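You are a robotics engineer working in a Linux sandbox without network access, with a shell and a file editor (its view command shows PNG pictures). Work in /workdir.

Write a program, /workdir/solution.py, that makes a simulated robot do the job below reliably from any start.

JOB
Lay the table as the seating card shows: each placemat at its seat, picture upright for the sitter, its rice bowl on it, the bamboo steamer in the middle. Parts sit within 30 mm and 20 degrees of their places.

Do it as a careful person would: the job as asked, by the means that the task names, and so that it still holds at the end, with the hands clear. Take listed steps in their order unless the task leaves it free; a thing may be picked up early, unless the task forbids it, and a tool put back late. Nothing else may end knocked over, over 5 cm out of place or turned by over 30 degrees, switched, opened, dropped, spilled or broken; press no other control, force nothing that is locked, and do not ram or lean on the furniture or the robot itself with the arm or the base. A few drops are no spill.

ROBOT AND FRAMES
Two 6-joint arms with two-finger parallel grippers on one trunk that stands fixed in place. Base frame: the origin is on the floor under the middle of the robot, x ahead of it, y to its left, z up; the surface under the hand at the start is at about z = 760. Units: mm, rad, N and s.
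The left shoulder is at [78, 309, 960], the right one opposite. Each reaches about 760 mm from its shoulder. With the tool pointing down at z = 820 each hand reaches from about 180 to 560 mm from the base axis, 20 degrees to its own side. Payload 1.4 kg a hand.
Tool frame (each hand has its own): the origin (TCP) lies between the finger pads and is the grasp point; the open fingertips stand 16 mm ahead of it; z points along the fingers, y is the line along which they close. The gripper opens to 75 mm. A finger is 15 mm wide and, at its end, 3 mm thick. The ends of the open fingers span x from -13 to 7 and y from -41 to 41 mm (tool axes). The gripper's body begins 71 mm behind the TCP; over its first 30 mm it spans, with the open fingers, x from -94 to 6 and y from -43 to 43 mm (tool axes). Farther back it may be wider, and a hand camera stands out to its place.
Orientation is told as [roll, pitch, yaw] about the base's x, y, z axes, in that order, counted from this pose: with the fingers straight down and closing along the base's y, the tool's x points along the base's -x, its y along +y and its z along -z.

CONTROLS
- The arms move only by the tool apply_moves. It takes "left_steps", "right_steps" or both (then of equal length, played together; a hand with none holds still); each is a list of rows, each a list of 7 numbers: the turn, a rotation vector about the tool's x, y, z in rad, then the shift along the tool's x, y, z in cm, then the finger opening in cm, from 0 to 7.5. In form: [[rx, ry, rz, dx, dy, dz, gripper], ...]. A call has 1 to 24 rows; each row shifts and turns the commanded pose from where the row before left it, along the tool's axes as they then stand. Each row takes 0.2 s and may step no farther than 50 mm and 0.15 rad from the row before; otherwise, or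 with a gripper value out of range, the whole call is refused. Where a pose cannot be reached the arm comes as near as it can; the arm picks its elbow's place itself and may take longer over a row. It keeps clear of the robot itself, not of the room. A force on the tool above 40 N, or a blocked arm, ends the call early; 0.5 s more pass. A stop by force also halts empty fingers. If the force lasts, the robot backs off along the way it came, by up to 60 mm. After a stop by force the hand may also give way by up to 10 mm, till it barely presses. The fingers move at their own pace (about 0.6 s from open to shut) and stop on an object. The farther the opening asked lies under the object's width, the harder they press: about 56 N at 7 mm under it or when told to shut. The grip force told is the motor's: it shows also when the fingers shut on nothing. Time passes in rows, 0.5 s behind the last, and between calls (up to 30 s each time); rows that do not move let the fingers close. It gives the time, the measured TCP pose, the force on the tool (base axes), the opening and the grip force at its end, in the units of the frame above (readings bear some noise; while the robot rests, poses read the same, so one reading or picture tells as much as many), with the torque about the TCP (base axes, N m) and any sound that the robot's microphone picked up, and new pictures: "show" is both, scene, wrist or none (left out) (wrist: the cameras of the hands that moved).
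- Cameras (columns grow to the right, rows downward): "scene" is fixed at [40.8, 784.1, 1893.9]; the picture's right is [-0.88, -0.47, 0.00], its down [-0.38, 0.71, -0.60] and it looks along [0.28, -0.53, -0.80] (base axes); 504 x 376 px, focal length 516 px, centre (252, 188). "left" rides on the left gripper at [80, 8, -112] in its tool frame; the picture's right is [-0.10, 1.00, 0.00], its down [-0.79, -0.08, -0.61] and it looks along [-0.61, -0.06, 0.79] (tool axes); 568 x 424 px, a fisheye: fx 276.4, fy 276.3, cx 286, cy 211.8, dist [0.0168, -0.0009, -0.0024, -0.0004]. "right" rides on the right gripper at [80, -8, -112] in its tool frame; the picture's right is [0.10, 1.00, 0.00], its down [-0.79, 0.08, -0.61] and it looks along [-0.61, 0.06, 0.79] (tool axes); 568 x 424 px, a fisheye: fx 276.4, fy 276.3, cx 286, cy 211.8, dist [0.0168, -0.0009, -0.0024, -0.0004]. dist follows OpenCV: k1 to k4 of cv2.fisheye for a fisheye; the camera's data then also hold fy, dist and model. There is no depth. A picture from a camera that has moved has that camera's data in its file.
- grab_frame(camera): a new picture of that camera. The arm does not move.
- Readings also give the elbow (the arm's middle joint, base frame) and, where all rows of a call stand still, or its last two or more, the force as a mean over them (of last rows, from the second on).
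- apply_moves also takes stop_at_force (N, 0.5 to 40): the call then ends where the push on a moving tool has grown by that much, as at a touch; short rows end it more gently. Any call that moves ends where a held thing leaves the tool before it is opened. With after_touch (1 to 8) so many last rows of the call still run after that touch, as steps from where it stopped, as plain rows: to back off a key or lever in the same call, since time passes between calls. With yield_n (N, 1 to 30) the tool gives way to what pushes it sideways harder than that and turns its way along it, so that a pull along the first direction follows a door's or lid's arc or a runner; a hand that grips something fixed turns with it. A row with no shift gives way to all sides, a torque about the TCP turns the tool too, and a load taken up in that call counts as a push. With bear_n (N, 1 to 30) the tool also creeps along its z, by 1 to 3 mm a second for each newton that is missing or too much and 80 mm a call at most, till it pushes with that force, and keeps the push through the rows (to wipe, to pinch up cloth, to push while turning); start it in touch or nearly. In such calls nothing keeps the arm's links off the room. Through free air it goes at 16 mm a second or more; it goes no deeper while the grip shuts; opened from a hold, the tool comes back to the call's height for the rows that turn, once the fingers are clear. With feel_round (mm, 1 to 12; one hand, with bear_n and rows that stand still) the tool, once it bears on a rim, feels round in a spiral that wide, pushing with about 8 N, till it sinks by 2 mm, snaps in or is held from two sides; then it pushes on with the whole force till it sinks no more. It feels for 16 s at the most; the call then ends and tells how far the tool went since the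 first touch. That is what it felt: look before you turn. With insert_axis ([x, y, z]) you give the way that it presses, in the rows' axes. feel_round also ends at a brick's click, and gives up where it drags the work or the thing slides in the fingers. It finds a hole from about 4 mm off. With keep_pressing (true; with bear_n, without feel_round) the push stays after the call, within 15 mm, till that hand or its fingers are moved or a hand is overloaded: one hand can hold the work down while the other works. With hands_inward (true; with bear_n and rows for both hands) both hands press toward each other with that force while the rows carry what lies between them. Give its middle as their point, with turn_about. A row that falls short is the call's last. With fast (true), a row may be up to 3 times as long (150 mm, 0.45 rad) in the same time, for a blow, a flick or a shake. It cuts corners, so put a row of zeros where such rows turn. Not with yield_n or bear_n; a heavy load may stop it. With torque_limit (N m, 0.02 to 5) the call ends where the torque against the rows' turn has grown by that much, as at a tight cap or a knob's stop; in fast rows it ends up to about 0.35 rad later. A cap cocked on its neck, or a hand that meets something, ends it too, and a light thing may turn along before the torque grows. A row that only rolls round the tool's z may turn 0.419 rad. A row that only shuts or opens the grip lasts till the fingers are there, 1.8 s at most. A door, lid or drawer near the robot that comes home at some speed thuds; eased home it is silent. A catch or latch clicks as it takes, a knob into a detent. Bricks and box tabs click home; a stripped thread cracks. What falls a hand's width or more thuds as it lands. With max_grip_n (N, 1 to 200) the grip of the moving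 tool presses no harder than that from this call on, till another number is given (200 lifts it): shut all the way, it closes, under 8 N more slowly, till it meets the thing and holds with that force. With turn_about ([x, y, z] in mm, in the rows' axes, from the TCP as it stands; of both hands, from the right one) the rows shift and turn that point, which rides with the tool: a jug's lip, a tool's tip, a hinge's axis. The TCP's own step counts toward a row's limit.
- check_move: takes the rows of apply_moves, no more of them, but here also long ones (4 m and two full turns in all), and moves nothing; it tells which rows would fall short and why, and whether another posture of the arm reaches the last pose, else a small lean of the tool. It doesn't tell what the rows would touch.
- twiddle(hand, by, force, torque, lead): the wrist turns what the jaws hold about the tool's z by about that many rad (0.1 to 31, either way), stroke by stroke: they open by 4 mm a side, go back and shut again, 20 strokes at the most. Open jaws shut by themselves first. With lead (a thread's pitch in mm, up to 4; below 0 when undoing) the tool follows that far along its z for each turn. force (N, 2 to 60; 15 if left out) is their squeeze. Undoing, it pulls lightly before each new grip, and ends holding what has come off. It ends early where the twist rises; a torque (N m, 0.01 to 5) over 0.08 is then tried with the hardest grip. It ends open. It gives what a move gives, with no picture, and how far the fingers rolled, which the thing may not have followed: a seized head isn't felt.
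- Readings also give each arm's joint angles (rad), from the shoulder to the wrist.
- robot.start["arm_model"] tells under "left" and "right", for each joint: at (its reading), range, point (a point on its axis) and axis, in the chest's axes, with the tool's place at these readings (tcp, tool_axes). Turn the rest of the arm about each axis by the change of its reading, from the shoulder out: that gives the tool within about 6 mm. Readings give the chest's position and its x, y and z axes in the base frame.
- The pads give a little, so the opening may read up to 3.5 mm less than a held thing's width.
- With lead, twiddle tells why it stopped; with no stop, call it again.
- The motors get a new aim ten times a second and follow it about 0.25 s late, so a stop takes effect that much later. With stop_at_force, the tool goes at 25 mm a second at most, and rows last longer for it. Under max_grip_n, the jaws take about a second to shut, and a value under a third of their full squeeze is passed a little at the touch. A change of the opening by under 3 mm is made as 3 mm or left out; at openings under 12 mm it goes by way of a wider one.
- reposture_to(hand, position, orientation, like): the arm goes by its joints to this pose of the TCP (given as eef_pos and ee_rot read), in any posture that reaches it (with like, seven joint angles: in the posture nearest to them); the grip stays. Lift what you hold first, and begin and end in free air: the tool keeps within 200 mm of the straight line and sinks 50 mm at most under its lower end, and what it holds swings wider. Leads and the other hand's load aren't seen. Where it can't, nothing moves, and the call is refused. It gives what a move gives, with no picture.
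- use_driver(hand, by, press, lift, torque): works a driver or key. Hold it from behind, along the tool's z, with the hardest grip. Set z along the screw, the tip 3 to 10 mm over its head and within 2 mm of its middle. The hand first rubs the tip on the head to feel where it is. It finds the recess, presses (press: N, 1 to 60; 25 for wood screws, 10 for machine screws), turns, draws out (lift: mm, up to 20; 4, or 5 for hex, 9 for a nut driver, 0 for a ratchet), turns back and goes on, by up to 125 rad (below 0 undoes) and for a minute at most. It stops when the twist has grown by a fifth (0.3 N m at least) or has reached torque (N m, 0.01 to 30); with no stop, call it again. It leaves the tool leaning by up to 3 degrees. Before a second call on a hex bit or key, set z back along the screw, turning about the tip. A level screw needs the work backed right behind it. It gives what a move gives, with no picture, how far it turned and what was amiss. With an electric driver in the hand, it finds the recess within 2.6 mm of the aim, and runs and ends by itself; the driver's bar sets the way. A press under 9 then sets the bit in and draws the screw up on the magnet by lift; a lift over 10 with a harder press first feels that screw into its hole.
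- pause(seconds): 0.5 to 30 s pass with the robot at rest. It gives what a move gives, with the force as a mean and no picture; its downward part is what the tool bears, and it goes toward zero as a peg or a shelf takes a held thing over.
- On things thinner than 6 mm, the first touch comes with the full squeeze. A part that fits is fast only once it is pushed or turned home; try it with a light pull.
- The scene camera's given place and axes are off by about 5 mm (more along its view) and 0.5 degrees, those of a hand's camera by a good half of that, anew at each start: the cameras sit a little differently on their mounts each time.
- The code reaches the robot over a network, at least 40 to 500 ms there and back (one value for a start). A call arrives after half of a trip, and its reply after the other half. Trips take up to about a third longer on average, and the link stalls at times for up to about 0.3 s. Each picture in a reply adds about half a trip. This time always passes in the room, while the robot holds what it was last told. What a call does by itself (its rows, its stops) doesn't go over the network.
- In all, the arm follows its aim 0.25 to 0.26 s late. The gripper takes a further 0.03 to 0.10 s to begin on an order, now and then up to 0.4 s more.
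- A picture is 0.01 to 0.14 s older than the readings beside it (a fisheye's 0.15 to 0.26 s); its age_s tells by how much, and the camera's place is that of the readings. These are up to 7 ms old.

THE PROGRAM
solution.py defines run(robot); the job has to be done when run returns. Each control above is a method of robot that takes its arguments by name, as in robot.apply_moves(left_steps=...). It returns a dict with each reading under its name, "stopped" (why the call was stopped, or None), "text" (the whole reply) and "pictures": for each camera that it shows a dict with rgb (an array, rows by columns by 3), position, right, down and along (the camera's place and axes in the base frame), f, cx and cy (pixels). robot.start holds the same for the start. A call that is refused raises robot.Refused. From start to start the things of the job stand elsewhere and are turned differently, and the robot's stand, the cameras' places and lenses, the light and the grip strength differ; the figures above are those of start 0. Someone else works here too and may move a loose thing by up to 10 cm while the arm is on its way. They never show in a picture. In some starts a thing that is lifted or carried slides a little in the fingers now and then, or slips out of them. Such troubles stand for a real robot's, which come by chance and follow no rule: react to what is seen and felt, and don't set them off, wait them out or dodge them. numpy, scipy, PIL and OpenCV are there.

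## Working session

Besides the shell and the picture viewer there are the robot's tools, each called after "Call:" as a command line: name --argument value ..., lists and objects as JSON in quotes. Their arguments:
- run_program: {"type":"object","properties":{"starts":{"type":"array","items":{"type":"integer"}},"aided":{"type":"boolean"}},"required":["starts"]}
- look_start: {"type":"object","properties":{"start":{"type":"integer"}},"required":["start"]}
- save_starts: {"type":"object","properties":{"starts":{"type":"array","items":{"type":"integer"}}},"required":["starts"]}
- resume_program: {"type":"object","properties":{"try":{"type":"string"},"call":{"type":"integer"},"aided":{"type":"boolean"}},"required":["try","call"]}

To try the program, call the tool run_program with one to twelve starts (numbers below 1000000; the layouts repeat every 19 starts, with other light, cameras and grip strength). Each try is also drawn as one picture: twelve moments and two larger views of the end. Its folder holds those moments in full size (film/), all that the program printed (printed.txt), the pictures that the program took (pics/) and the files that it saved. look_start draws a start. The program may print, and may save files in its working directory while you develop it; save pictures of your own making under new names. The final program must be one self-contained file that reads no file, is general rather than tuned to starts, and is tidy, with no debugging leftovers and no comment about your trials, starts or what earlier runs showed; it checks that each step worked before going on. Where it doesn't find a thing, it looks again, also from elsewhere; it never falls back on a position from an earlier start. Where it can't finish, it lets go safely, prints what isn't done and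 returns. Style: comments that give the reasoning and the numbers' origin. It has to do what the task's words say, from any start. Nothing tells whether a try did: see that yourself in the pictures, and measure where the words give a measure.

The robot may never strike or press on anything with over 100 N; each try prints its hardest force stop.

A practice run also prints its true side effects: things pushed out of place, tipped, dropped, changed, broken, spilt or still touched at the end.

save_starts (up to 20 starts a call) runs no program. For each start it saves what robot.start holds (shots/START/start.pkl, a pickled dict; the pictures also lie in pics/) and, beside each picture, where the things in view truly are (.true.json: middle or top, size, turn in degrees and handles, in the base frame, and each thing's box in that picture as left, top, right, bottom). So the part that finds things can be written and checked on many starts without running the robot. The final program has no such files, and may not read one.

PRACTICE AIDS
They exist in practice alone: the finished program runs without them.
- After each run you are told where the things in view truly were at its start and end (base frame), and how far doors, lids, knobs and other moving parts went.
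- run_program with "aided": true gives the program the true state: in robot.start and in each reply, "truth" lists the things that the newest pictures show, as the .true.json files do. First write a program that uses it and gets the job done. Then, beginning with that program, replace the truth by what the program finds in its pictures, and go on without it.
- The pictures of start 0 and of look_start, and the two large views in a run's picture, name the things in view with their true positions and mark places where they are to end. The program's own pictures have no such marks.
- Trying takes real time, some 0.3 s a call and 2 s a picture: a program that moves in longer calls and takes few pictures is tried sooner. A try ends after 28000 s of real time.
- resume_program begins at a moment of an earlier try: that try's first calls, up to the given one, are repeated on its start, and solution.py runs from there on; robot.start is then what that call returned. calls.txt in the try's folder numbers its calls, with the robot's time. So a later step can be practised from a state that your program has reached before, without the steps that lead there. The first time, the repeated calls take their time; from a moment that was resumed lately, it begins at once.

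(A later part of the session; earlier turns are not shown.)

```bash
cd /workdir; cat dev/src/p7*.py; cat dev/logtail.py dev/build.sh dev/mockall.sh
```

```text
# ---------------------------------------------------------------- looking

CAMERA = np.array([80.0, 0.0, -112.0])     # the camera's place in tool axes
FREE_VIEW = 0.22                           # the fingers leave the view free around this angle off their axis


def look_pose(arm, xy, height=330.0, roll=0.0):
    """A pose from which the camera sees xy clear of the fingers, from as nearly overhead as the arm reaches."""
    out = xy - shoulder(arm.hand)
    azimuth = np.clip(bearing(out), -1.2, 1.2)
    spot = at_height(shoulder(arm.hand) + max(norm(out), 260) * towards(azimuth), TOP)
    rot = pointing(azimuth, np.arange(0.03, 1.0, 0.03), roll)
    sight = rot @ [-np.sin(FREE_VIEW), 0, np.cos(FREE_VIEW)]
    pos, rot = spot + sight * height / sight[:, 2:] - rot @ CAMERA, rot @ turn(-arm.bias[3:] @ about(2, roll))
    best = reaches(arm.hand, pos, rot).argmax()
    return pos[best], rot[best]


def card_pose(arm, card, distance):
    """A pose from which the camera sees the card's plan and legend, over whatever stands before it."""
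    face = card.on_plan(np.array([-105.0, -45.0]))
    azimuth, dip = bearing(face[:2] - shoulder(arm.hand)), 0.45
    rot = pointing(azimuth, QUARTER - dip - FREE_VIEW, 0.0)
    pos = face - np.arange(distance, 700, 10)[:, None] * at_height(np.cos(dip) * towards(azimuth), -np.sin(dip))
    pos, rot = pos - rot @ CAMERA, rot @ turn(-arm.bias[3:])
    return pos[reaches(arm.hand, pos, rot).argmax()], rot


class Observer:
    """Moves the hand cameras about and keeps the map."""

    def __init__(self, robot):
        self.robot = robot
        self.arms = {hand: Arm(robot, hand) for hand in SIDE}
        self.busy = set(SIDE)        # hands that are not at rest
        self.scene = None
        self.card_view = None        # the hand, pose and camera correction with which the card was read

    def rest(self, hands):
        for arm in (self.arms[hand] for hand in sorted(hands)):
            arm.travel(look_pose(arm, shoulder(arm.hand) + 330 * towards(0.3 * SIDE[arm.hand])), 75)
        self.busy = self.busy - hands

    def picture(self, hand, pose):
        """Get the other arm out of the way, go to the pose with open fingers and take a picture."""
        self.rest(self.busy - {hand})
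        self.busy = {hand}
        self.arms[hand].travel(pose, 75)
        return View(self.robot.grab_frame(camera=hand)["pictures"][hand], self.arms[hand])

    def look_from(self, hand, pose):
        view = self.picture(hand, pose)
        fit_views([view], self.scene.table)
        if not view.rolled:
            self.arms[hand].bias = view.bias + 0.2 * view.change
        self.scene.note(view)

    def hand_for(self, xy):
        return min(SIDE, key=lambda hand: norm(xy - shoulder(hand)) - 100 * (hand in self.busy))

    def look(self, xy, hand=None):
        hand = hand or self.hand_for(xy)
        self.look_from(hand, look_pose(self.arms[hand], xy))

    def look_closely(self, mat, hand, first_roll=QUARTER):
        """Rolled a quarter turn the camera gets farther out, where it sees the least sliver of a lower mat."""
        for thing in [mat] + mat.below:
            thing.doubt = GOOD + 3
        poses = [look_pose(self.arms[hand], mat.xy, 270, roll) for roll in (first_roll, -first_roll)]
        poses = [pose for pose in poses if reaches(hand, *pose) and self.scene.headroom(*pose, 75) > 30]
        self.look_from(hand, poses[0] if poses else look_pose(self.arms[hand], mat.xy))

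    def inspect(self, thing, hand=None):
        if thing.kind == "mat" and (thing.below or self.scene.missing("mat")):
            self.look_closely(thing, hand or self.hand_for(thing.xy))
        else:
            self.look(thing.xy, hand)
        thing.fresh = True

    def search(self, enough):
        """Look over the whole table, at the bowls from the side and closely at the mats, till enough is known."""
        scene = self.scene
        aside = [bowl.xy - (0, 320 * SIDE[nearer_hand(bowl.xy)]) for bowl in scene.all("bowl") if not bowl.tints]
        sweep = [scene.table.to_base(np.array([x, side * y]))
                 for side in (1, -1) for x, y in ((-220, 130), (-200, 450), (130, 450), (100, 130))]
        for xy in aside * (not scene.missing("bowl")) + sweep:
            if not enough():
                self.look(xy)
        for roll in (-QUARTER, QUARTER):
            for mat in scene.all("mat"):
                if not enough() and not scene.above(mat):
                    self.look_closely(mat, nearer_hand(mat.xy * (1, roll if abs(mat.xy[1]) < 100 else 1)), roll)

    def survey_table(self):
        """Fit the table, and how each camera is off, to views that show its ends and its far edge."""
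        pictures = self.robot.start["pictures"]
        views = [View(pictures["scene"])] + [View(pictures[hand], arm) for hand, arm in self.arms.items()]
        for spots in (((480, 430), (640, 0)), ((650, 450), (350, 500), (700, 150))):
            views += [self.picture(hand, look_pose(arm, np.array([x, y * SIDE[hand]])))
                      for hand, arm in self.arms.items() for x, y in spots]
            table = fit_views(views)
            DBG("table", table.middle, np.degrees(table.yaw), table.size, [list(v.edges) for v in views])
            if len({edge for view in views for edge in view.edges}) >= 3 and sum(bool(v.edges) for v in views) >= 5:
                for view in views[1:]:
                    self.arms[view.hand].bias = view.bias
                return table, views[1:]
        raise Hindered("the table's edges were not found")

    def survey(self):
        """Find the table, read the card and make the first map."""
        table, views = self.survey_table()
        glimpsed = next(filter(None, (find_card(view, table) for view in views[::-1])), None)
        along_far_edge = [Card(table.to_base(np.array([250, y])), table.yaw) for y in (0, 350, -350)]
        for card in [glimpsed] * bool(glimpsed) + along_far_edge:
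            for distance in (470, 530, 400):
                for hand in sorted(SIDE, key=lambda hand: hand != nearer_hand(card.xy)):
                    pose = card_pose(self.arms[hand], card, distance)
                    view = self.picture(hand, pose)
                    fit_views([view], table)
                    found = find_card(view, table)
                    plan = found and read_card(view, found, table)
                    DBG("card view", hand, distance, list(view.edges), found and (found.xy, np.degrees(found.yaw)), bool(plan))
                    if plan:
                        self.scene = Scene(table, found, *plan)
                        self.card_view = hand, pose, view.bias + view.change
                        for earlier in views:
                            self.scene.note(earlier)
                        return
                    card = found or card
        raise Hindered("the card could not be read")

    def follow_card(self, expected):
        """Measure the card as it was first measured, so that the errors cancel."""
        hand, pose, bias = self.card_view
        for rise in (0, 15, -15):
            view = self.picture(hand, (pose[0] + rise * UP, pose[1]))
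            view.bias = bias
            view.shift_pose(np.zeros(6))
            found = find_card(view, self.scene.table)
            DBG("  card", found and (found.xy, np.degrees(found.yaw)), "expected", expected.xy, np.degrees(expected.yaw))
            if found:
                break
        self.scene.card = found or expected
        return bool(found)

    def last_look(self, hand, pose, thing):
        """From just above: how far from its place on the map the hand finds a thing; None if anything was moved."""
        scene = self.scene
        view = self.picture(hand, pose)
        near = [seen for seen in find_tall(view, scene.table, scene.card) if norm(seen.xy - pose[0][:2]) < 210]
        same = pair_up(near, scene.tall())
        offsets = {known: seen.xy - known.xy for seen, known in same.items()}
        DBG("  hover", [(seen.kind, seen.xy, round(seen.doubt)) for seen in near], offsets.get(thing))
        if any(seen.doubt < GOOD and (seen not in same or norm(offsets[same[seen]]) > 25) for seen in near):
            return None
        if thing and thing.kind == "mat":
            points = at_height(thing.xy + RADII[:-2, None, None] * towards(AROUND), TOP + MAT_H)
            bare = (view.sample(view.wood, points) > 0.8)[view.sample(view.clear, points) > 0]
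            DBG("  bare", bare.size, bare.sum())
            return None if bare.sum() > 60 + 0.2 * bare.size else np.zeros(2)
        return offsets.get(thing) if thing else np.zeros(2)




import pickle, time, traceback
np.set_printoptions(precision=0, suppress=True, linewidth=250)
LOG = []; OUT = open('dbg.txt', 'w')
def DBG(*a): print(*a, file=OUT, flush=True)
NAMES = {(-245, 0): 'cat', (-11, 497): 'rabbit', (-11, -497): 'dog', (142, 277): 'pink', (142, -277): 'brown'}
YAWS = dict(cat=-87, rabbit=-177, dog=3, pink=93, brown=93)
class Spy:
    def __init__(s, robot): s.r = robot; s.start = robot.start; s.Refused = robot.Refused; s.truth = None; s.t = 0; s.n = 0; s.known = {}
    def apply_moves(s, **k):
        r = s.r.apply_moves(**k); s.t = r['time']; s.n += 1; return r
    def grab_frame(s, camera):
        r = s.r.grab_frame(camera=camera); s.truth = r.get('truth'); s.last = r; s.n += 1; return r
def seat_name(sc, seat):
    l = spin(seat.xy - sc.table.middle, -sc.table.yaw); return NAMES[min(NAMES, key=lambda k: norm(np.array(k) - l))]
def name(sc, t):
    if t is None: return 'card'
    return (seat_name(sc, t.seat) if t.seat else t.kind) + f"{t.xy}".replace('.', '') + (f"a{np.degrees(t.askew):.0f}" if t.askew is not None else '') + (f"/{len(t.below)}" if t.below else '')
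_picture = Observer.picture
def picture(self, hand, pose):
    v = _picture(self, hand, pose); a = self.arms[hand]
    p = dict(self.robot.last['pictures'][hand]); p['rgb'] = cv2.imencode('.jpg', p['rgb'], [cv2.IMWRITE_JPEG_QUALITY, 60])[1]
    LOG.append(dict(tag=traceback.extract_stack()[-2].name, hand=hand, pic=p, truth=self.robot.truth, pos=a.pos, rot=a.rot, bias=a.bias, t=self.robot.t, call=self.robot.n,
                    table=self.scene and self.scene.table.values, card=self.scene and (self.scene.card.xy, self.scene.card.yaw), seats=self.scene and [(s.xy, s.picture, s.tint) for s in self.scene.seats] if len(LOG) < 12 else None))
    return v
Observer.picture = picture
_look = Observer.look_from
def look_from(self, hand, pose):
    sc = self.scene; before = {t: (t.xy, t.askew) for t in sc.things}
    _look(self, hand, pose)
    out = ['-' + name(sc, t) for t in before if t not in sc.things] + ['+' + name(sc, t) for t in sc.things if t not in before]
    out += [name(sc, t) + f"d{t.xy - before[t][0]}".replace('.', '') for t in sc.things if t in before and (norm(t.xy - before[t][0]) > 8 or (t.askew is None) != (before[t][1] is None))]
    err = []
    for x in self.robot.truth or []:
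        kind = x['name'].split()[-1].replace('placemat', 'mat')
        if kind not in SIZES: continue
        xy = np.array(x['centre'][:2]); c = sc.all(kind)
        named = [t for t in c if t.seat and seat_name(sc, t.seat) == x['name'].split()[0]]
        t = min(named or [t for t in c if not t.seat] or [None], key=lambda t: t and norm(t.xy - xy))
        da = 0 if t is None or t.askew is None else np.degrees(wrap(np.radians(YAWS[x['name'].split()[0]] - 3.3 - x['yaw']) + sc.table.yaw - t.askew))
        if t is None or norm(t.xy - xy) > 13 + t.doubt or abs(da) > 5 or x['tilt'] > 8: err.append(f"{x['name'][:6]}{xy}z{x['centre'][2]:.0f}t{x['tilt']:.0f} map {t and name(sc, t)} da{da:.0f}")
    DBG(f"  look#{len(LOG) - 1} {hand[0]}", *out, *(['ERR'] + err if err else []))
Observer.look_from = look_from
_perform = Job.perform
def perform(self, step):
    sc = self.scene
    if not hasattr(self, 'n'): self.n = 0; DBG('MAP', *[name(sc, t) for t in sc.things], 'bias', *[np.r_[a.bias[:3], np.degrees(a.bias[3:])] for a in self.eyes.arms.values()])
    DBG(f"STEP {self.n} c{self.eyes.robot.n} t{self.eyes.robot.t:.0f}", step.label, step.hand[0], name(sc, step.thing), "to", step.end if step.thing else (step.end.xy, np.degrees(step.end.yaw)), f"turn {np.degrees(step.turned):.0f}" if step.turned else '', getattr(step, "info", ""))
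    self.n += 1
    _perform(self, step)
Job.perform = perform
_init = Job.__init__
def init(self, robot):
    global JOB; JOB = self; _init(self, Spy(robot))
Job.__init__ = init
_run = run
def run(robot):
    try: _run(robot)
    except Exception:
        DBG(traceback.format_exc()); print(traceback.format_exc()[-600:])
    pickle.dump(LOG, open('log.pkl', 'wb'))
    sc = JOB.scene
    if sc:
        DBG('END', *[name(sc, t) for t in sc.things])
        DBG('GOALS', {seat_name(sc, s): s.xy.round().tolist() for s in sc.seats}, 'middle', sc.middle, 'table', sc.table.middle, np.degrees(sc.table.yaw), 'card', sc.card_home, sc.card.xy)
        print('steps', getattr(JOB, 'n', 0), 'time', round(JOB.eyes.robot.t), 'looks', len(LOG), 'cpu', round(time.process_time()))
cd /workdir/dev; cat src/p*.py "$@" > ../solution.py
cd /workdir/dev; (OMP_NUM_THREADS=1 timeout 550 python3 mock.py 0 1 2 3 4 5 6 7 8 9 > /tmp/m1.txt 2>&1 & OMP_NUM_THREADS=1 timeout 550 python3 mock.py 10 11 12 13 14 15 16 17 18 > /tmp/m2.txt 2>&1; wait); cat /tmp/m1.txt /tmp/m2.txt
```

```bash
cd /workdir; cat dev/src/p8*.py
```

```text
# ---------------------------------------------------------------- choosing the next step

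# The task allows 30 mm and 20 degrees. Aim well inside that, and don't redo what has once passed
# unless it is later seen to be near the limit.
NEAR, STILL_NEAR = 14.0, 21.0
STRAIGHT, STILL_STRAIGHT = np.radians(11.5), np.radians(14.5)


class Step:
    """One action: the hand goes above the thing, act(arm, offset) does the work, and the thing should be at end."""

    def __init__(self, label, thing, hand, above, act, end):
        self.label, self.thing, self.hand, self.above, self.act, self.end = label, thing, hand, above, act, end
        self.turned = 0.0        # how far a mat should turn
        self.makes_way_for = None


class Planner:
    def __init__(self, scene):
        self.scene = scene
        self.card_pushes = 5     # that may still be made
        self.card_slack = 0.0

    def laid(self, mat):
        if mat.askew is None or mat.below or self.scene.above(mat):
            return False
        near, straight = (STILL_NEAR, STILL_STRAIGHT) if mat.done else (NEAR, STRAIGHT)
        place = self.scene.place_of(mat.seat)
        passed = (norm(mat.xy - place) < near and abs(mat.askew) < straight
                  and norm(mat.xy - mat.seat.xy) < min(near + 0.45 * norm(place - mat.seat.xy), 26))
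        mat.done |= passed
        return passed

    def stands_at(self, thing, xy):
        passed = norm(thing.xy - xy) < (STILL_NEAR if thing.done else NEAR)
        thing.done |= passed and thing.doubt < GOOD
        return passed

    def open_seats(self):
        laid = [mat.seat for mat in self.scene.all("mat") if self.laid(mat)]
        return [seat for seat in self.scene.seats if seat not in laid]

    def open_places(self):
        """The tall things that aren't in their places yet, and these places.

        A seat gets a bowl of its colour; among like bowls, the ways are kept short. Far places come first,
        so that nothing is carried past what already stands, and the steamer comes last.
        """
        scene = self.scene
        bowls, mats = scene.all("bowl"), [mat for mat in scene.all("mat") if mat.done]
        spots = [np.mean([seat.xy] + [mat.xy for mat in mats if mat.seat is seat], 0) for seat in scene.seats]
        cost = [[np.sqrt(norm(bowl.xy - xy)) + (1e4 * norm(np.median(bowl.tints, 0) - seat.tint) ** 2 if bowl.tints else 0)
                 for bowl in bowls] for seat, xy in zip(scene.seats, spots)]
        places = sorted(((bowls[j], spots[i]) for i, j in zip(*linear_sum_assignment(cost))), key=lambda p: -p[1][0])
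        # The plan draws the steamer a little off the table's own middle: keep near to both.
        places += [(steamer, 0.7 * scene.middle + 0.3 * scene.table.middle) for steamer in scene.all("steamer")]
        return [(thing, xy) for thing, xy in places if not self.stands_at(thing, xy)]

    def not_done(self):
        scene = self.scene
        left = [f"{scene.missing(kind)} {kind} not found" for kind in SIZES if scene.missing(kind)]
        left += [f"no mat lies rightly at the seat at {seat.xy.round()}" for seat in self.open_seats()]
        return left + [f"no {thing.kind} stands at {xy.round()}" for thing, xy in self.open_places()]

    def steps(self, mats_first=True):
        """Steps that would bring the job forward, the most urgent first; None where one can't be planned."""
        scene = self.scene
        if self.open_seats() and mats_first:
            yield from self.mat_steps()
            return
        places = self.open_places()
        for thing, xy in places:
            if scene.room(xy, thing.radius, scene.tall([thing])) > -8 and (thing.kind == "bowl" or len(places) == 1):
                yield self.bring(thing, xy)
        for thing, xy in places:
            for other in scene.tall([thing]):
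                if scene.room(xy, thing.radius, [other]) < 25 and other in dict(places):
                    yield self.park(other)
        for thing, xy in places:
            if scene.room(xy, thing.radius, scene.tall([thing])) > -8:
                yield self.bring(thing, xy)

    def mat_steps(self):
        scene = self.scene
        seats, mats = self.open_seats(), [mat for mat in scene.all("mat") if not self.laid(mat)]
        for thing in scene.tall():
            on_mat = any(norm(thing.xy - mat.xy) < MAT_R + thing.radius - 25 for mat in mats)
            if on_mat or not thing.done and scene.lane_gap(thing.xy, thing.radius, seats) < -5:
                yield self.park(thing)
        for seat in seats:
            if scene.card.gap(seat.xy) - MAT_R < -10 and self.card_pushes:
                yield self.ease_card(seat)
        tops = [mat for mat in mats if mat.seat and not scene.above(mat)]
        free = sorted((mat for mat in tops if not mat.below and mat.askew is not None), key=lambda mat: -mat.seat.xy[0])
        routes = [(mat, *scene.route(mat, scene.place_of(mat.seat))) for mat in free]
        # A mat that has made way for another stays put till that has passed, unless nothing else can be done.
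        for waiting in (False, True):
            ready = [route for route in routes if (route[0].waits_for in mats) == waiting]
            for mat, path, blockers in ready:
                if not blockers:
                    yield self.deliver(mat, path)
            for mat in tops:
                if mat.below and not waiting:
                    yield self.peel(mat)
            blocks = [(other, path, mat) for mat, path, blockers in ready for other in blockers]
            shoves = [(*self.clear_spot(other, path), other, mat) for other, path, mat in blocks if other.kind == "mat"]
            for _, spot, other, mat in sorted(shoves, key=lambda shove: shove[0]):
                yield self.shove(other, spot, mat)
            for other, path, _ in blocks:
                if other.kind != "mat":
                    yield self.park(other, path)
        # Nothing could be planned: make room beside the mats, or move a stack into the open.
        for mat in tops:
            for other in sorted(scene.tall(), key=lambda thing: norm(thing.xy - mat.xy))[:2]:
                if scene.room(mat.xy, MAT_R, [other]) < 90:
                    yield self.park(other, mat.xy[None], 100)
            if len(mat.below) == 1:
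                others = np.array([other.xy for other in scene.in_the_way(mat)])
                yield self.shove(mat, self.clear_spot(mat, others, 60)[1], None)

    # ------------------------------------------------------------ steps with mats

    def slide_step(self, label, mat, fingers, hand, tilt, rolls, end):
        level, depth = (1.5, 18) if mat.below else (1, 14 + 5 * mat.slips)
        above = raised(hand, tip_pose(hand, fingers[0], TOP + MAT_H, tilt, rolls[0]), 85)
        step = Step(label, mat, hand, above, lambda arm, _: drag(arm, fingers, tilt, rolls, level, depth), end)
        step.info = f"press {fingers[0] - mat.xy} rho {norm(fingers[0] - mat.xy):.0f} move {fingers[-1] - fingers[0]} tilt {tilt:.2f} rolls {rolls[[0, -1]]}"
        return step

    def drag_step(self, label, mat, path, askew=0.0):
        how = plan_drag(self.scene, path, askew)
        if how is None:
            return None
        count, turned, *slide = how
        step = self.slide_step(label, mat, *slide, path[count - 1])
        step.turned = turned
        return step

    def deliver(self, mat, path):
        """Drag a free mat to its seat, turning it on the way; by a detour if the way is too short for that."""
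        scene, cells, askew = self.scene, self.scene.cells, mat.askew
        step = self.drag_step("drag a mat to its seat", mat, path, askew)
        if step and abs(askew - step.turned) < 0.8 * STRAIGHT + norm(step.end - path[-1]) / 200:
            return step
        cost = (np.abs(norm(cells - mat.xy) - min(20 + 150 * abs(askew), 150))
                + 0.3 * (scene.ways_from(mat)[0] + norm(cells - path[-1]))
                + 4 * np.maximum(25 - scene.room(cells, MAT_R, scene.in_the_way(mat)), 0)
                + 0.3 * np.maximum(shoulder_distances(cells).min(0) - 480, 0))
        for _ in range(4):
            way, blockers = scene.route(mat, cells[cost.argmin()])
            detour = None if blockers else self.drag_step("turn a mat", mat, way, askew)
            if detour and detour.turned * np.sign(askew) > min(0.45 * abs(askew), 0.35):
                return detour
            cost[norm(cells - way[-1]) < 45] = np.inf
        return step if len(path) > 3 else None

    def peel(self, mat):
        """Pull the top mat off the ones below. It may brush other mats on the way, but nothing else."""
        scene = self.scene
        options = []
        for overhang, fingers, path, turned in peeling_strokes(mat):
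            hard = scene.room(path, MAT_R, scene.tall())
            room = scene.room(path[1:], MAT_R, scene.in_the_way(mat)).min()
            short = max(2 * MAT_R + 18 - min(norm(path[-1] - lower.xy) for lower in mat.below), 0)
            if hard.min() > min(hard[0] - 2, 5) and room > -30:
                to_go = 0.3 * norm(path[-1] - mat.seat.xy) + 35 * abs((mat.askew or 0.0) - turned)
                options.append((short + 3 * len(path) + to_go - 4 * min(overhang, 40)
                                - 2 * min(room, 25) - 4 * min(room, 0), fingers, path[-1]))
        for _, fingers, end in sorted(options, key=lambda option: option[0]):
            how = plan_slide(scene, fingers)
            if how:
                return self.slide_step("peel a mat off", mat, fingers, *how[1:], end)
        return None

    def clear_spot(self, mat, avoid, gap=15):
        """The cost of moving a mat clear of some points, and where to: not far, and not away from its own seat."""
        scene, cells = self.scene, self.scene.cells
        room = np.minimum(scene.room(cells, MAT_R, scene.in_the_way(mat)),
                          norm(cells[:, None] - avoid).min(1) - 2 * MAT_R - gap + 10)
        home = mat.seat.xy if mat.seat else scene.middle
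        cost = (scene.ways_from(mat)[0] + 0.7 * (norm(cells - home) - norm(mat.xy - home)) + 100 * mat.done
                + 20 * np.maximum(15 - room, 0) + 3 * np.maximum(shoulder_distances(cells).min(0) - 520, 0))
        return cost.min(), cells[cost.argmin()]

    def shove(self, mat, spot, blocked):
        """Drag a mat aside, with what lies under it."""
        way, blockers = self.scene.route(mat, spot)
        if blockers or len(way) < 4 or self.scene.above(mat):
            return None
        step = self.drag_step("drag a mat aside", mat, way, 0.0 if mat.below else mat.askew or 0.0)
        if step:
            step.makes_way_for = blocked
        return step

    def ease_card(self, seat):
        how = plan_card_push(self.scene, seat, self.card_slack)
        if how is None:
            return None
        hand, poses, after = how
        return Step("ease the card off a seat", None, hand, raised(hand, poses[0], 70),
                    lambda arm, _: push_card(arm, *poses), after)

    # ------------------------------------------------------------ steps with bowls and the steamer

    def carry_step(self, label, thing, goal):
        """Carry low round the other things if there is a way, else over them."""
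        scene = self.scene
        path, blockers = scene.route(thing, goal)
        floors = [MAT_H * (scene.room(xy, 25, scene.all("mat")) < 0) for xy in (thing.xy, goal)]
        low = [] if blockers else [(resample(path, 25), 22)]
        for way, rise in low + [(resample(np.array([thing.xy, goal]), 25), 90)]:
            how = plan_carry(scene, thing, way, rise)
            if how:
                hand, side, swings, leans = how
                above = clear_of_rim(hand, rim_pose(hand, thing.kind, way[0], floors[0], side, swings[0], leans[0]))
                # What the hand finds amiss at the start holds only for postures near to that one.
                fading = np.exp(-(norm(way - way[0])[:, None] / 250) ** 2)
                return Step(label, thing, hand, above, lambda arm, offset: carry(
                    arm, thing, way + fading * offset, rise, floors, side, swings, leans), goal)
        return None

    def bring(self, thing, goal):
        scene, cells = self.scene, self.scene.cells
        step = self.carry_step(f"set a {thing.kind} in its place", thing, goal - thing.miss * (norm(goal - thing.xy) < 45))
        if step:
            return step
        # Out of one arm's reach: hand it over by way of a spot that both arms reach.
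        room = scene.room(cells, thing.radius, scene.tall([thing]))
        spot = cells[(shoulder_distances(cells).max(0) + 20 * np.maximum(35 - room, 0)).argmin()]
        return self.carry_step(f"hand a {thing.kind} over", thing, spot) if norm(spot - thing.xy) > 60 else None

    def park(self, thing, avoid=None, gap=15):
        """Set a tall thing down off the lanes of the mats; shift its new neighbours first if need be."""
        scene, cells = self.scene, self.scene.cells
        room = np.minimum(scene.room(cells, 0, scene.all("mat")), scene.lane_gap(cells, 0))
        if avoid is not None:
            room = np.minimum(room, norm(cells[:, None] - avoid).min(1) - MAT_R - gap + 10)
        far = shoulder_distances(cells).min(0)
        good = (room > BOWL_R + 8) & (far > 200) & (far < 560)
        layouts = parking_layouts(thing, cells[good], room[good], np.maximum(far[good] - 430, 0), [], scene.tall([thing]), 2)
        for _, moves in layouts[:4]:
            for other, spot in moves:
                if scene.room(spot, other.radius, scene.tall([other])) > 6:
                    step = self.carry_step(f"park a {other.kind}", other, spot)
                    if step:
                        return step
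        return None


# ---------------------------------------------------------------- the job

MOST_STEPS = 80                  # a table takes about 35


class Job:
    """Look, take the most urgent step, look at what it did, and so on till a look at everything finds nothing amiss."""

    def __init__(self, robot):
        self.eyes = Observer(robot)
        self.scene = self.planner = None
        self.searches = 6            # that may still be made in vain
        self.wary = True             # after a step was called off, the next goes by the fresh look

    def unsure(self):
        """Whether a tall thing is unaccounted for, or a bowl's colour once that matters."""
        untinted = any(not bowl.tints for bowl in self.scene.all("bowl")) and not self.planner.open_seats()
        return self.scene.missing("bowl") or self.scene.missing("steamer") or untinted

    def search(self, enough):
        if self.searches and not enough():
            DBG("SEARCH", self.planner.not_done())
            self.eyes.search(enough)
            self.searches -= not enough()

    def planned(self, mats_first=True):
        """The most urgent step, planned on a fresh sight of its thing; None only after a fresh sight of all."""
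        for _ in range(30):
            self.search(lambda: not self.unsure())
            step = next(filter(None, self.planner.steps(mats_first)), None)
            stale = [thing for thing in ([step.thing] if step else self.scene.things) if thing and not thing.fresh]
            if not stale:
                break
            hand = min(self.eyes.busy, default="left")
            self.eyes.inspect(min(stale, key=lambda t: norm(t.xy - self.eyes.arms[hand].pos[:2])), step and step.hand)
        return step

    def next_step(self):
        step = self.planned()
        if step is None and self.planner.not_done():
            self.search(lambda: not self.planner.not_done() or any(self.planner.steps()))
            step = self.planned() or self.planned(mats_first=False)
        return step

    def recover(self, arm):
        """After a move that was cut short: set down what is held, and rise."""
        for _ in range(3):
            try:
                if arm.holding and arm.width > 1.2:
                    arm.shift(min(TOP + 46 - arm.pos[2], 0) * UP, 3)
                if arm.holding:
                    let_go(arm, 48)
                arm.move(raised(arm.hand, arm.aim, max(TOP + 110 - arm.pos[2], 10)), 15)
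                return
            except Hindered:
                arm.width = 0

    def perform(self, step):
        thing, arm = step.thing, self.eyes.arms[step.hand]
        offset = self.eyes.last_look(step.hand, step.above, thing)
        if offset is None and self.wary:
            print(f"Did not {step.label}: something is not where it was seen")
            self.wary = False
            self.eyes.look(thing.xy if thing else step.above[0][:2], step.hand)
            if thing:
                thing.fresh = False
            return
        self.wary = True
        end = step.end
        try:
            step.act(arm, np.zeros(2) if offset is None else offset)
        except Hindered as reason:
            print(f"Could not {step.label}: {reason}")
            if thing:
                end = thing.xy if norm(arm.pos[:2] - thing.xy) < thing.radius + 45 else arm.pos[:2]
            self.recover(arm)
        for other in self.scene.things:
            other.fresh, other.doubt = False, other.doubt + 2
        if thing:
            self.check(step, end)
        else:
            self.check_card(step.end)

    def check_card(self, expected):
        planner, before = self.planner, self.scene.card
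        found = self.eyes.follow_card(expected)
        planner.card_pushes = (planner.card_pushes - 1) * found
        # The card's middle goes less far than the corner that is pushed.
        short = (expected.xy - self.scene.card.xy) @ unit(expected.xy - before.xy)
        planner.card_slack = np.clip(planner.card_slack + 1.2 * short, -10, 20)

    def check(self, step, end):
        """See where a step has left its thing, and learn from that for the next try."""
        thing = step.thing
        start, below = thing.xy, [(lower, lower.xy) for lower in thing.below]
        thing.xy, thing.doubt, thing.askew, thing.done, thing.waits_for = end, 30.0, None, False, step.makes_way_for
        self.eyes.look(0.8 * end + 0.2 * start if norm(end - start) < 250 else end, step.hand)
        if min(self.scene.card.gap(xy) for xy in (end, thing.xy)) < thing.radius + 6 and thing.kind == "mat":
            self.eyes.follow_card(self.scene.card)       # a mat can nudge the card
        if step.label.startswith("set"):
            thing.miss = (thing.xy - step.end) * (norm(end - start) < 60 and norm(thing.xy - step.end) < 28)
        if step.label.startswith(("drag", "turn")):
            slipped = norm(thing.xy - start) < 0.65 * norm(end - start) - 5
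            thing.slips = min(thing.slips + 1, 3) * slipped
        if step.label.startswith("peel") and thing.below:
            self.eyes.inspect(thing, step.hand)
            # If the lower mat came along, the press lay too far in; if nothing moved, it missed the rim.
            if any(norm(lower.xy - xy) > 8 + 0.4 * norm(thing.xy - start) for lower, xy in below):
                thing.bite = min(thing.bite + 3.5, 10)
            else:
                thing.bite = max(thing.bite - 3, -12) if norm(thing.xy - start) < 8 else 0.0

    def work(self):
        self.eyes.survey()
        self.scene = self.eyes.scene
        self.planner = Planner(self.scene)
        for _ in range(MOST_STEPS):
            try:
                step = self.next_step()
                if step is None:
                    return
                self.perform(step)
            except Hindered as reason:
                print(f"A move through the air was cut short: {reason}")
                for hand in self.eyes.busy:
                    self.recover(self.eyes.arms[hand])


def run(robot):
    job = Job(robot)
    try:
        job.work()
        job.eyes.rest(job.eyes.busy)
    except (Hindered, robot.Refused) as reason:
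        print(f"Stopped early: {reason}")
        for arm in job.eyes.arms.values():
            job.recover(arm)
    left = job.planner.not_done() if job.planner else ["nothing has been laid"]
    print("Not done: " + "; ".join(left) if left else "The table is laid.")
```

```bash
cd /workdir; cat dev/e40.py; cat dev/t43.py; cat dev/ds.py; cat dev/ed.py; cat dev/brief.py; cat dev/mock.py
```

```text
np.set_printoptions(precision=1, suppress=True, linewidth=250)
import pickle
OUT = open('dbg.txt', 'w')
def DBG(*a): print(*a, file=OUT, flush=True)
REC = []
class Spy:
    def __init__(s, robot): s.r = robot; s.start = robot.start; s.arm = None
    def apply_moves(s, **k):
        r = s.r.apply_moves(**k); a = s.arm
        if a: REC.append(dict(aim=a.aim, tag=s.tag, **{k: r['right_' + k] for k in ('eef_pos', 'ee_rot', 'wrist_force', 'wrist_torque', 'joint angles')}))
        return r
def rows_to(pose0, poses):
    pos, rot = pose0; rows = []
    for p, r in poses:
        rows.append([*Rotation.from_matrix(rot.T @ r).as_rotvec(), *(rot.T @ (p - pos) / 10), 0.0]); pos, rot = p, r
    return rows
def run(robot):
    spy = Spy(robot); L, R = Arm(spy, 'left'), Arm(spy, 'right'); spy.tag = ''
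    L.travel(look_pose(L, shoulder('left') + 330 * towards(0.3)), 75)
    def truth():
        R.travel(look_pose(R, np.array([620., -20])), 75)
        t = next(t for t in robot.grab_frame(camera='right')['truth'] if 'brown' in t['name']); return np.array(t['centre'][:2]), t['yaw']
    spy.arm = R
    xy, yaw = truth()
    for i, (depth, press, move, r0, r1) in enumerate([(14 - 6, (0, -64), (20, -90), -1.2, -0.4), (25 - 6, (0, -64), (0, -90), -1.2, -0.4), (14 - 6, (0, 0), (0, 90), -0.4, -1.2), (36 - 6, (0, 0), (0, 90), -0.4, -1.2), (14-6, (0, 0), (0, -90), -1.2, -0.4), (25-6, (0, 0), (0, 90), -.4, .4)]):
        path = xy + press + np.linspace(0, 1, 10)[:, None] * move; rolls = np.linspace(r0, r1, 10)
        tilt = next((t for t in np.arange(0, 0.8, 0.05) if reaches('right', *tip_pose('right', path, TOP + 8, t, rolls)).all()), None)
        if tilt is None: print('no reach', xy); continue
        spy.tag = f'air{i}'; R.travel(raised('right', tip_pose('right', path[0], TOP + 4, tilt, rolls[0]), 85), 75)
        spy.tag = f'drag{i}'
        try: drag(R, path, tilt, rolls, 1, depth)
        except Hindered as e: print(e); R.move(raised('right', R.aim, 80), 15)
        spy.tag = 'air'; new, y2 = truth(); print(i, 'depth', depth + 6, 'tilt %.2f' % tilt, 'far %.0f' % norm(path[0] - shoulder('right')), 'move', move, 'got', new - xy, y2 - yaw); xy, yaw = new, y2
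    pickle.dump(REC, open('rec.pkl', 'wb'))
    # body keep-out
    R.aim = R.pos, R.rot; RES = []
    for y in (60, 0, -80, -160, -300, -440, -560):
        for tilt in (0.0, 0.3):
            for roll in (-1.6, -0.8, 0, 0.8, 1.6):
                xs = np.arange(380, 150, -10.0); pts = np.c_[xs, np.full(len(xs), y)]
                P, Q = tip_pose('right', pts, TOP - 8, tilt, roll)
                try: r = robot.check_move(right_steps=rows_to(R.aim, list(zip(P, Q))))
                except robot.Refused as e: r = dict(text=str(e))
                RES.append((y, tilt, roll, r['text']))
    pickle.dump(RES, open('body.pkl', 'wb')); print(RES[2][3][:600])
exec(open('ds.py').read())
import re
R=pickle.load(open('/workdir/runs/030_start0/rec.pkl','rb'))
for r in R:
    pos=np.array(r['eef_pos']); rot=Rotation.from_euler('xyz',r['ee_rot']).as_matrix()@DOWN
    d=posture_of('right',*r['aim'])-posture_of('right',pos,rot)
    print(r['tag'],pos,'aim-pos',r['aim'][0]-pos,'dq',np.degrees(d),'F',np.array(r['wrist_force']),'T',r['wrist_torque'],'bend %.2f tilt %.2f'%(posture_of('right',*r['aim'])[2],np.arccos(-rot[2,2])))
B=pickle.load(open('/workdir/runs/030_start0/body.pkl','rb'))
for y in sorted({b[0] for b in B},reverse=True):
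    out=[]
    for b in B:
        if b[0]!=y: continue
        m=re.search(r'\(row (\d+): ([^;)]*)',b[3])
        out.append('%4d%s'%(390-10*int(m.group(1)),'B' if 'body' in m.group(2) else m.group(2)[4:12]) if m else '   -'+b[3][:0]+' ')
    print(y,*out)
import pickle,glob,os
exec(''.join(open(f'/workdir/dev/src/{f}').read() for f in sorted(os.listdir('/workdir/dev/src')) if f.endswith('.py')))
def DBG(*a): pass
np.set_printoptions(precision=1,suppress=True,linewidth=200)
from types import SimpleNamespace as NS
def mk(p,hand,pos,bias=None,rot=None): return View(p,NS(hand=hand,rot=np.array([p['right'],p['down'],p['along']],float).T if rot is None else rot,pos=np.array(pos,float),bias=np.zeros(6) if bias is None else bias))
def views_of(path):
    out=[]
    for e in pickle.load(open(path,'rb')):
        p=dict(e['pic']); p['rgb']=cv2.imdecode(p['rgb'],1)
        v=mk(p,e['hand'],e['pos'],e.get('bias'),e.get('rot')); v.tag=e['tag']; v.truth=e.get('truth'); v.entry=e; out.append(v)
    return out
SURV={int(f.split('start')[1].split('/')[0]):f for f in glob.glob('/workdir/runs/020_start*/survey.pkl')}
SURV=dict(sorted(SURV.items()))
def fit_table(vs): return fit_views([v for v in vs if v.tag!='card'],Table([545,0,0.0,*TABLE_SIZE]),np.array([100,100,.2,15,15]))
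def dataset(): return pickle.load(open('/workdir/dev/D.pkl','rb'))
def view_of(e,fit=True):
    p=dict(e['pic']); p['rgb']=cv2.imdecode(p['rgb'],1)
    v=mk(p,e['hand'],e['pos'],e.get('bias'),e.get('rot')); t=Table(e['table'])
    if fit: fit_views([v],t)
    return v,t
def sheet(ims,cols,name='a.png',f=1):
    ims=[cv2.resize(np.ascontiguousarray(i).astype(np.uint8),None,fx=f,fy=f,interpolation=cv2.INTER_AREA if f<1 else cv2.INTER_CUBIC) for i in ims]
    while len(ims)%cols: ims.append(ims[0]*0)
    cv2.imwrite('/workdir/dev/'+name,np.vstack([np.hstack(ims[i:i+cols]) for i in range(0,len(ims),cols)])[...,::-1])
def cards_of(D):
    cur={}
    for e in D:
        for t in e['truth'] or []:
            if 'card' in t['name']: cur.setdefault(e['run'],Card(t['centre'][:2],np.radians(t['yaw']+90)))
    st={}
    for e in D:
        for t in e['truth'] or []:
            if 'card' in t['name']: cur[e['run']]=Card(t['centre'][:2],np.radians(t['yaw']+90))
            if t['name'][-3:]=='mat' or 'steamer' in t['name']: st.setdefault(e['run'],{})[t['name']]=t
        e['card']=cur[e['run']]; e['state']=dict(st.get(e['run'],{}))
NAMES={(0,245):('cat',-87),(-497,11):('rabbit',-177),(497,11):('dog',3),(-277,-142):('pink',93),(277,-142):('brown',93)}
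def seats_of(D):
    # one reading per run (nearest usable card view), hidden parts tolerated
    import json
    im=cv2.imread('/workdir/runs/003_start0/pics/004_right.png')[...,::-1]; p=json.load(open('/workdir/runs/003_start0/pics/004_right.json')); p['rgb']=im
    R=np.array([p['right'],p['down'],p['along']]); 
    v=mk(p,'right',[540,-40,940.]); v.doubt[3:]=.05; t=Table(D[0]['table']); c=find_card(v,t); out={}
    for run in {e['run'] for e in D}:
        t=Table([e for e in D if e['run']==run][0]['table']); seats,mid=read_card(v,c,t)
        for s in seats:
            l=spin(s.xy-t.middle,-t.yaw); s.name,s.yaw=NAMES[min(NAMES,key=lambda k:norm(np.array([-k[1],-k[0]])-l))]
        out[run]=seats
    return out
import json
def log_of(run):
    L=pickle.load(open(f'/workdir/runs/{run}/log.pkl','rb'))
    seats=next((e['seats'] for e in L if e['seats']),None); S=[]
    for xy,p,t in seats or []:
        S.append(Seat(xy,p)); S[-1].tint=t
    for e in L: e['run']=run; e['S']=S; e['card']=e['card'] and Card(*e['card'])
    return L
def view_in(e,bias=None):
    p=dict(e['pic']); f=f"/workdir/runs/{e['run']}/pics/{e['call']:03d}_{e['hand']}.png"
    p['rgb']=cv2.imread(f)[...,::-1] if os.path.exists(f) else cv2.imdecode(p['rgb'],1)
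    return View(p,NS(hand=e['hand'],rot=e['rot'],pos=e['pos'],bias=e['bias'] if bias is None else bias))
def sub(f,a,b,n=1):
    p='/workdir/dev/src/'+f if not f.startswith('/') else f
    import glob
    p=glob.glob(p+'*')[0]; s=open(p).read()
    assert s.count(a)==n,(f,s.count(a),a)
    open(p,'w').write(s.replace(a,b))
import sys,re
f=sys.argv[1]; a=int(sys.argv[2]) if len(sys.argv)>2 else 0; b=int(sys.argv[3]) if len(sys.argv)>3 else 999
t=open(f+'/dbg.txt').read()
t=re.sub(r'np\.float\d+\(([^)]*)\)',r'\1',t); t=t.replace('array','')
t=re.sub(r'(\d)\.(?=[ \],])',r'\1',t); t=re.sub(r'(\d+\.\d\d)\d+',r'\1',t); t=re.sub(r'\[ +','[',t); t=re.sub(r' +',' ',t); t=t.replace(' ]',']')
B=t.split('STEP ')
if a==0: print(B[0])
for i,blk in enumerate(B[1:]):
    if not a<=i<b: continue
    L=blk.split('\n'); h=L[0]
    for x,y in (('drag a mat to its seat','drag'),('peel a mat off','peel'),('set a bowl in its place','set'),('set a steamer in its place','set'),('drag a mat aside','aside'),('ease the card off a seat','card'),('turn a mat','TURN'),('park a bowl','park'),('park a steamer','park')): h=h.replace(x,y)
    h=re.sub(r' rolls.*','',h); h=re.sub(r'press \[.*?\] ','',h); h=re.sub(r' move \[.*?\]','',h)
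    out=[]
    for l in L[1:]:
        l=l.strip()
        if l.startswith('look'): out.append(l[4:])
        elif l.startswith('hover'): out.append('h'+l[l.rfind('] ')+1:])
        elif l.startswith(('HIND','SEARCH','END','GOALS','card (','card None','Trace','File')) or 'Error' in l: out.append('\n   '+l[:600])
    print(h,'=>',' '.join(out))
import sys
exec(open('/workdir/dev/ds.py').read())
from mont import load
from tr import truth
import time
TABLES=pickle.load(open('tables.pkl','rb'))
PLAN = {"cat": (0, 245, -87, "white"), "rabbit": (-497, 11, -177, "green"), "dog": (497, 11, 3, "blue"), "pink": (-277, -142, 93, "white"), "brown": (277, -142, 93, "white")}
TINT=dict(white=np.array([.34,.33,.33]),green=np.array([.26,.45,.28]),blue=np.array([.2,.3,.5]))
CARDS={0:dict(centre=[824,-24],yaw=-85),3:dict(centre=[769,-125],yaw=-89)}
if os.path.exists('cards.pkl'): CARDS=pickle.load(open('cards.pkl','rb'))
else:
  for s_,f in SURV.items():
    for e in pickle.load(open(f,'rb')):
        for t in e['truth'] or []:
            if 'card' in t['name']: CARDS[s_]=t
  pickle.dump(CARDS,open('cards.pkl','wb'))
def make(s):
    table=Table(TABLES[s]); seats=[]
    for n,(u,v,y,c) in PLAN.items():
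        x=Seat(table.to_base(np.array([-v,-u],float)),n); x.heading=np.radians(y+87)+table.yaw; x.tint=TINT[c]; seats.append(x)
    T=truth(s); c=next((t for t in T if 'card' in t['name']),CARDS.get(s,dict(centre=list(table.to_base(np.array([240.,0]))),yaw=-87)))
    sc=Scene(table,Card(c['centre'][:2],np.radians(c['yaw']+90)),seats,table.to_base(np.array([-27.,0])))
    for t in T:
        xy=np.array(t['centre'][:2],float); kind=t['name'].split()[-1].replace('placemat','mat')
        if kind not in SIZES: continue
        th=Thing(kind,xy,NS(eye=at_height(xy,1000.),rolled=False),1); sc.things.append(th); th.z=t['centre'][2]
        if kind=='mat': th.seat=next(x for x in seats if x.picture==t['name'].split()[0]); th.askew=wrap(th.seat.heading-np.radians(t['yaw']+90))
    bowls=sorted(sc.all('bowl'),key=lambda b:-b.xy[1])
    for b in bowls: b.tints=[TINT['white']]
    max(bowls[:3],key=lambda b:b.xy[1]-b.xy[0]).tints=[TINT['green']]; bowls[3].tints=[TINT['blue']]
    return Planner(sc)
def relate(sc):
    for m in sc.all('mat'): m.below=[o for o in sc.all('mat') if o.z<m.z and norm(o.xy-m.xy)<166]
    for m in sc.all('mat'):
        if not m.below: m.z=762
def draw(sc,label):
    im=np.full((200,330,3),230,np.uint8); P=lambda xy:(int(165-xy[1]/4),int(240-xy[0]/4))
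    cv2.polylines(im,[np.array([P(sc.table.to_base(np.array(c)*sc.table.size/2)) for c in ((1,1),(1,-1),(-1,-1),(-1,1))])],True,(0,0,200))
    cv2.line(im,P(sc.card.foot+170*sc.card.left),P(sc.card.foot-170*sc.card.left),(0,0,0),2)
    for s in sc.seats: cv2.circle(im,P(s.xy),21,(170,170,170))
    for t in sorted(sc.things,key=lambda t:t.z):
        cv2.circle(im,P(t.xy),int(t.radius/4),dict(mat=(200,200,120),bowl=(255,255,255),steamer=(80,160,200))[t.kind],-1); cv2.circle(im,P(t.xy),int(t.radius/4),(0,0,0))
        if t.kind=='mat': cv2.putText(im,t.seat.picture[:2],P(t.xy),0,.4,(0,0,0))
    cv2.putText(im,label,(2,12),0,.38,(0,0,0)); return im
def sim(s,verbose=False,seed=0):
    rng=np.random.default_rng(seed); pl=make(s); sc=pl.scene; log=[]; ims=[]; t0=time.time()
    cap={}; G=globals()
    G['drag']=lambda arm,path,tilt,roll,level,depth: cap.update(k='drag')
    G['carry']=lambda *a: cap.update(k='carry',rise=a[3])
    G['push_card']=lambda *a: cap.update(k='card')
    for n in range(80):
        relate(sc); step=next(filter(None,pl.steps()),None)
        if not step: break
        ims.append(draw(sc,f"{n} {step.label[:30]} {step.hand[0]}"))
        step.act(None,np.zeros(2)); t=step.thing
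        log.append({'drag':'d','carry':'C' if cap.get('rise',0)>50 else 'c','card':'K'}[cap['k']] if 'peel' not in step.label else 'p')
        if 'aside' in step.label: log[-1]='S'
        if 'turn a' in step.label: log[-1]='T'
        if 'park' in step.label: log[-1]={'c':'k','C':'H'}[log[-1]]
        if verbose: print(n,step.label,step.hand,t and (t.seat.picture if t.seat else t.kind),t and t.xy,t and step.end,t and t.seat and round(np.degrees(t.askew)),getattr(step,'info',''))
        if cap['k']=='drag':
            tu=step.turned; d=(step.end-t.xy)*(1+.04*rng.normal())+rng.normal(0,3+12*abs(tu),2)
            if 'peel' in step.label: d*=rng.uniform(.5,1.05); tu=rng.normal(0,.3)
            elif t.below:
                for o in t.below: o.xy=o.xy+d
            t.xy=t.xy+d; t.askew=wrap(t.askew-rng.normal(0,.0003*norm(d))-tu*(1+.2*rng.normal()))
        elif cap['k']=='carry': t.xy=step.end+rng.normal(0,4,2)
        else: sc.card=step.end; pl.card_pushes-=1
        if t: t.done=False; t.waits_for=step.makes_way_for
    ims.append(draw(sc,'end'))
    print(s,len(log),''.join(log),pl.not_done() or 'ok','cardgap',[round(float(sc.card.gap(x.xy)-85)) for x in sc.seats[3:]],'%.0fs'%(time.time()-t0),flush=True)
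    if verbose:
        ims=ims[:30]
        while len(ims)%5: ims.append(ims[0]*0)
        cv2.imwrite('a.png',np.vstack([np.hstack(ims[i:i+5]) for i in range(0,len(ims),5)]))
if __name__=='__main__':
    if sys.argv[1]=='v': sim(int(sys.argv[2]),True,int(sys.argv[3]) if len(sys.argv)>3 else 0)
    else:
        for s in sys.argv[1:]: sim(int(s))
```

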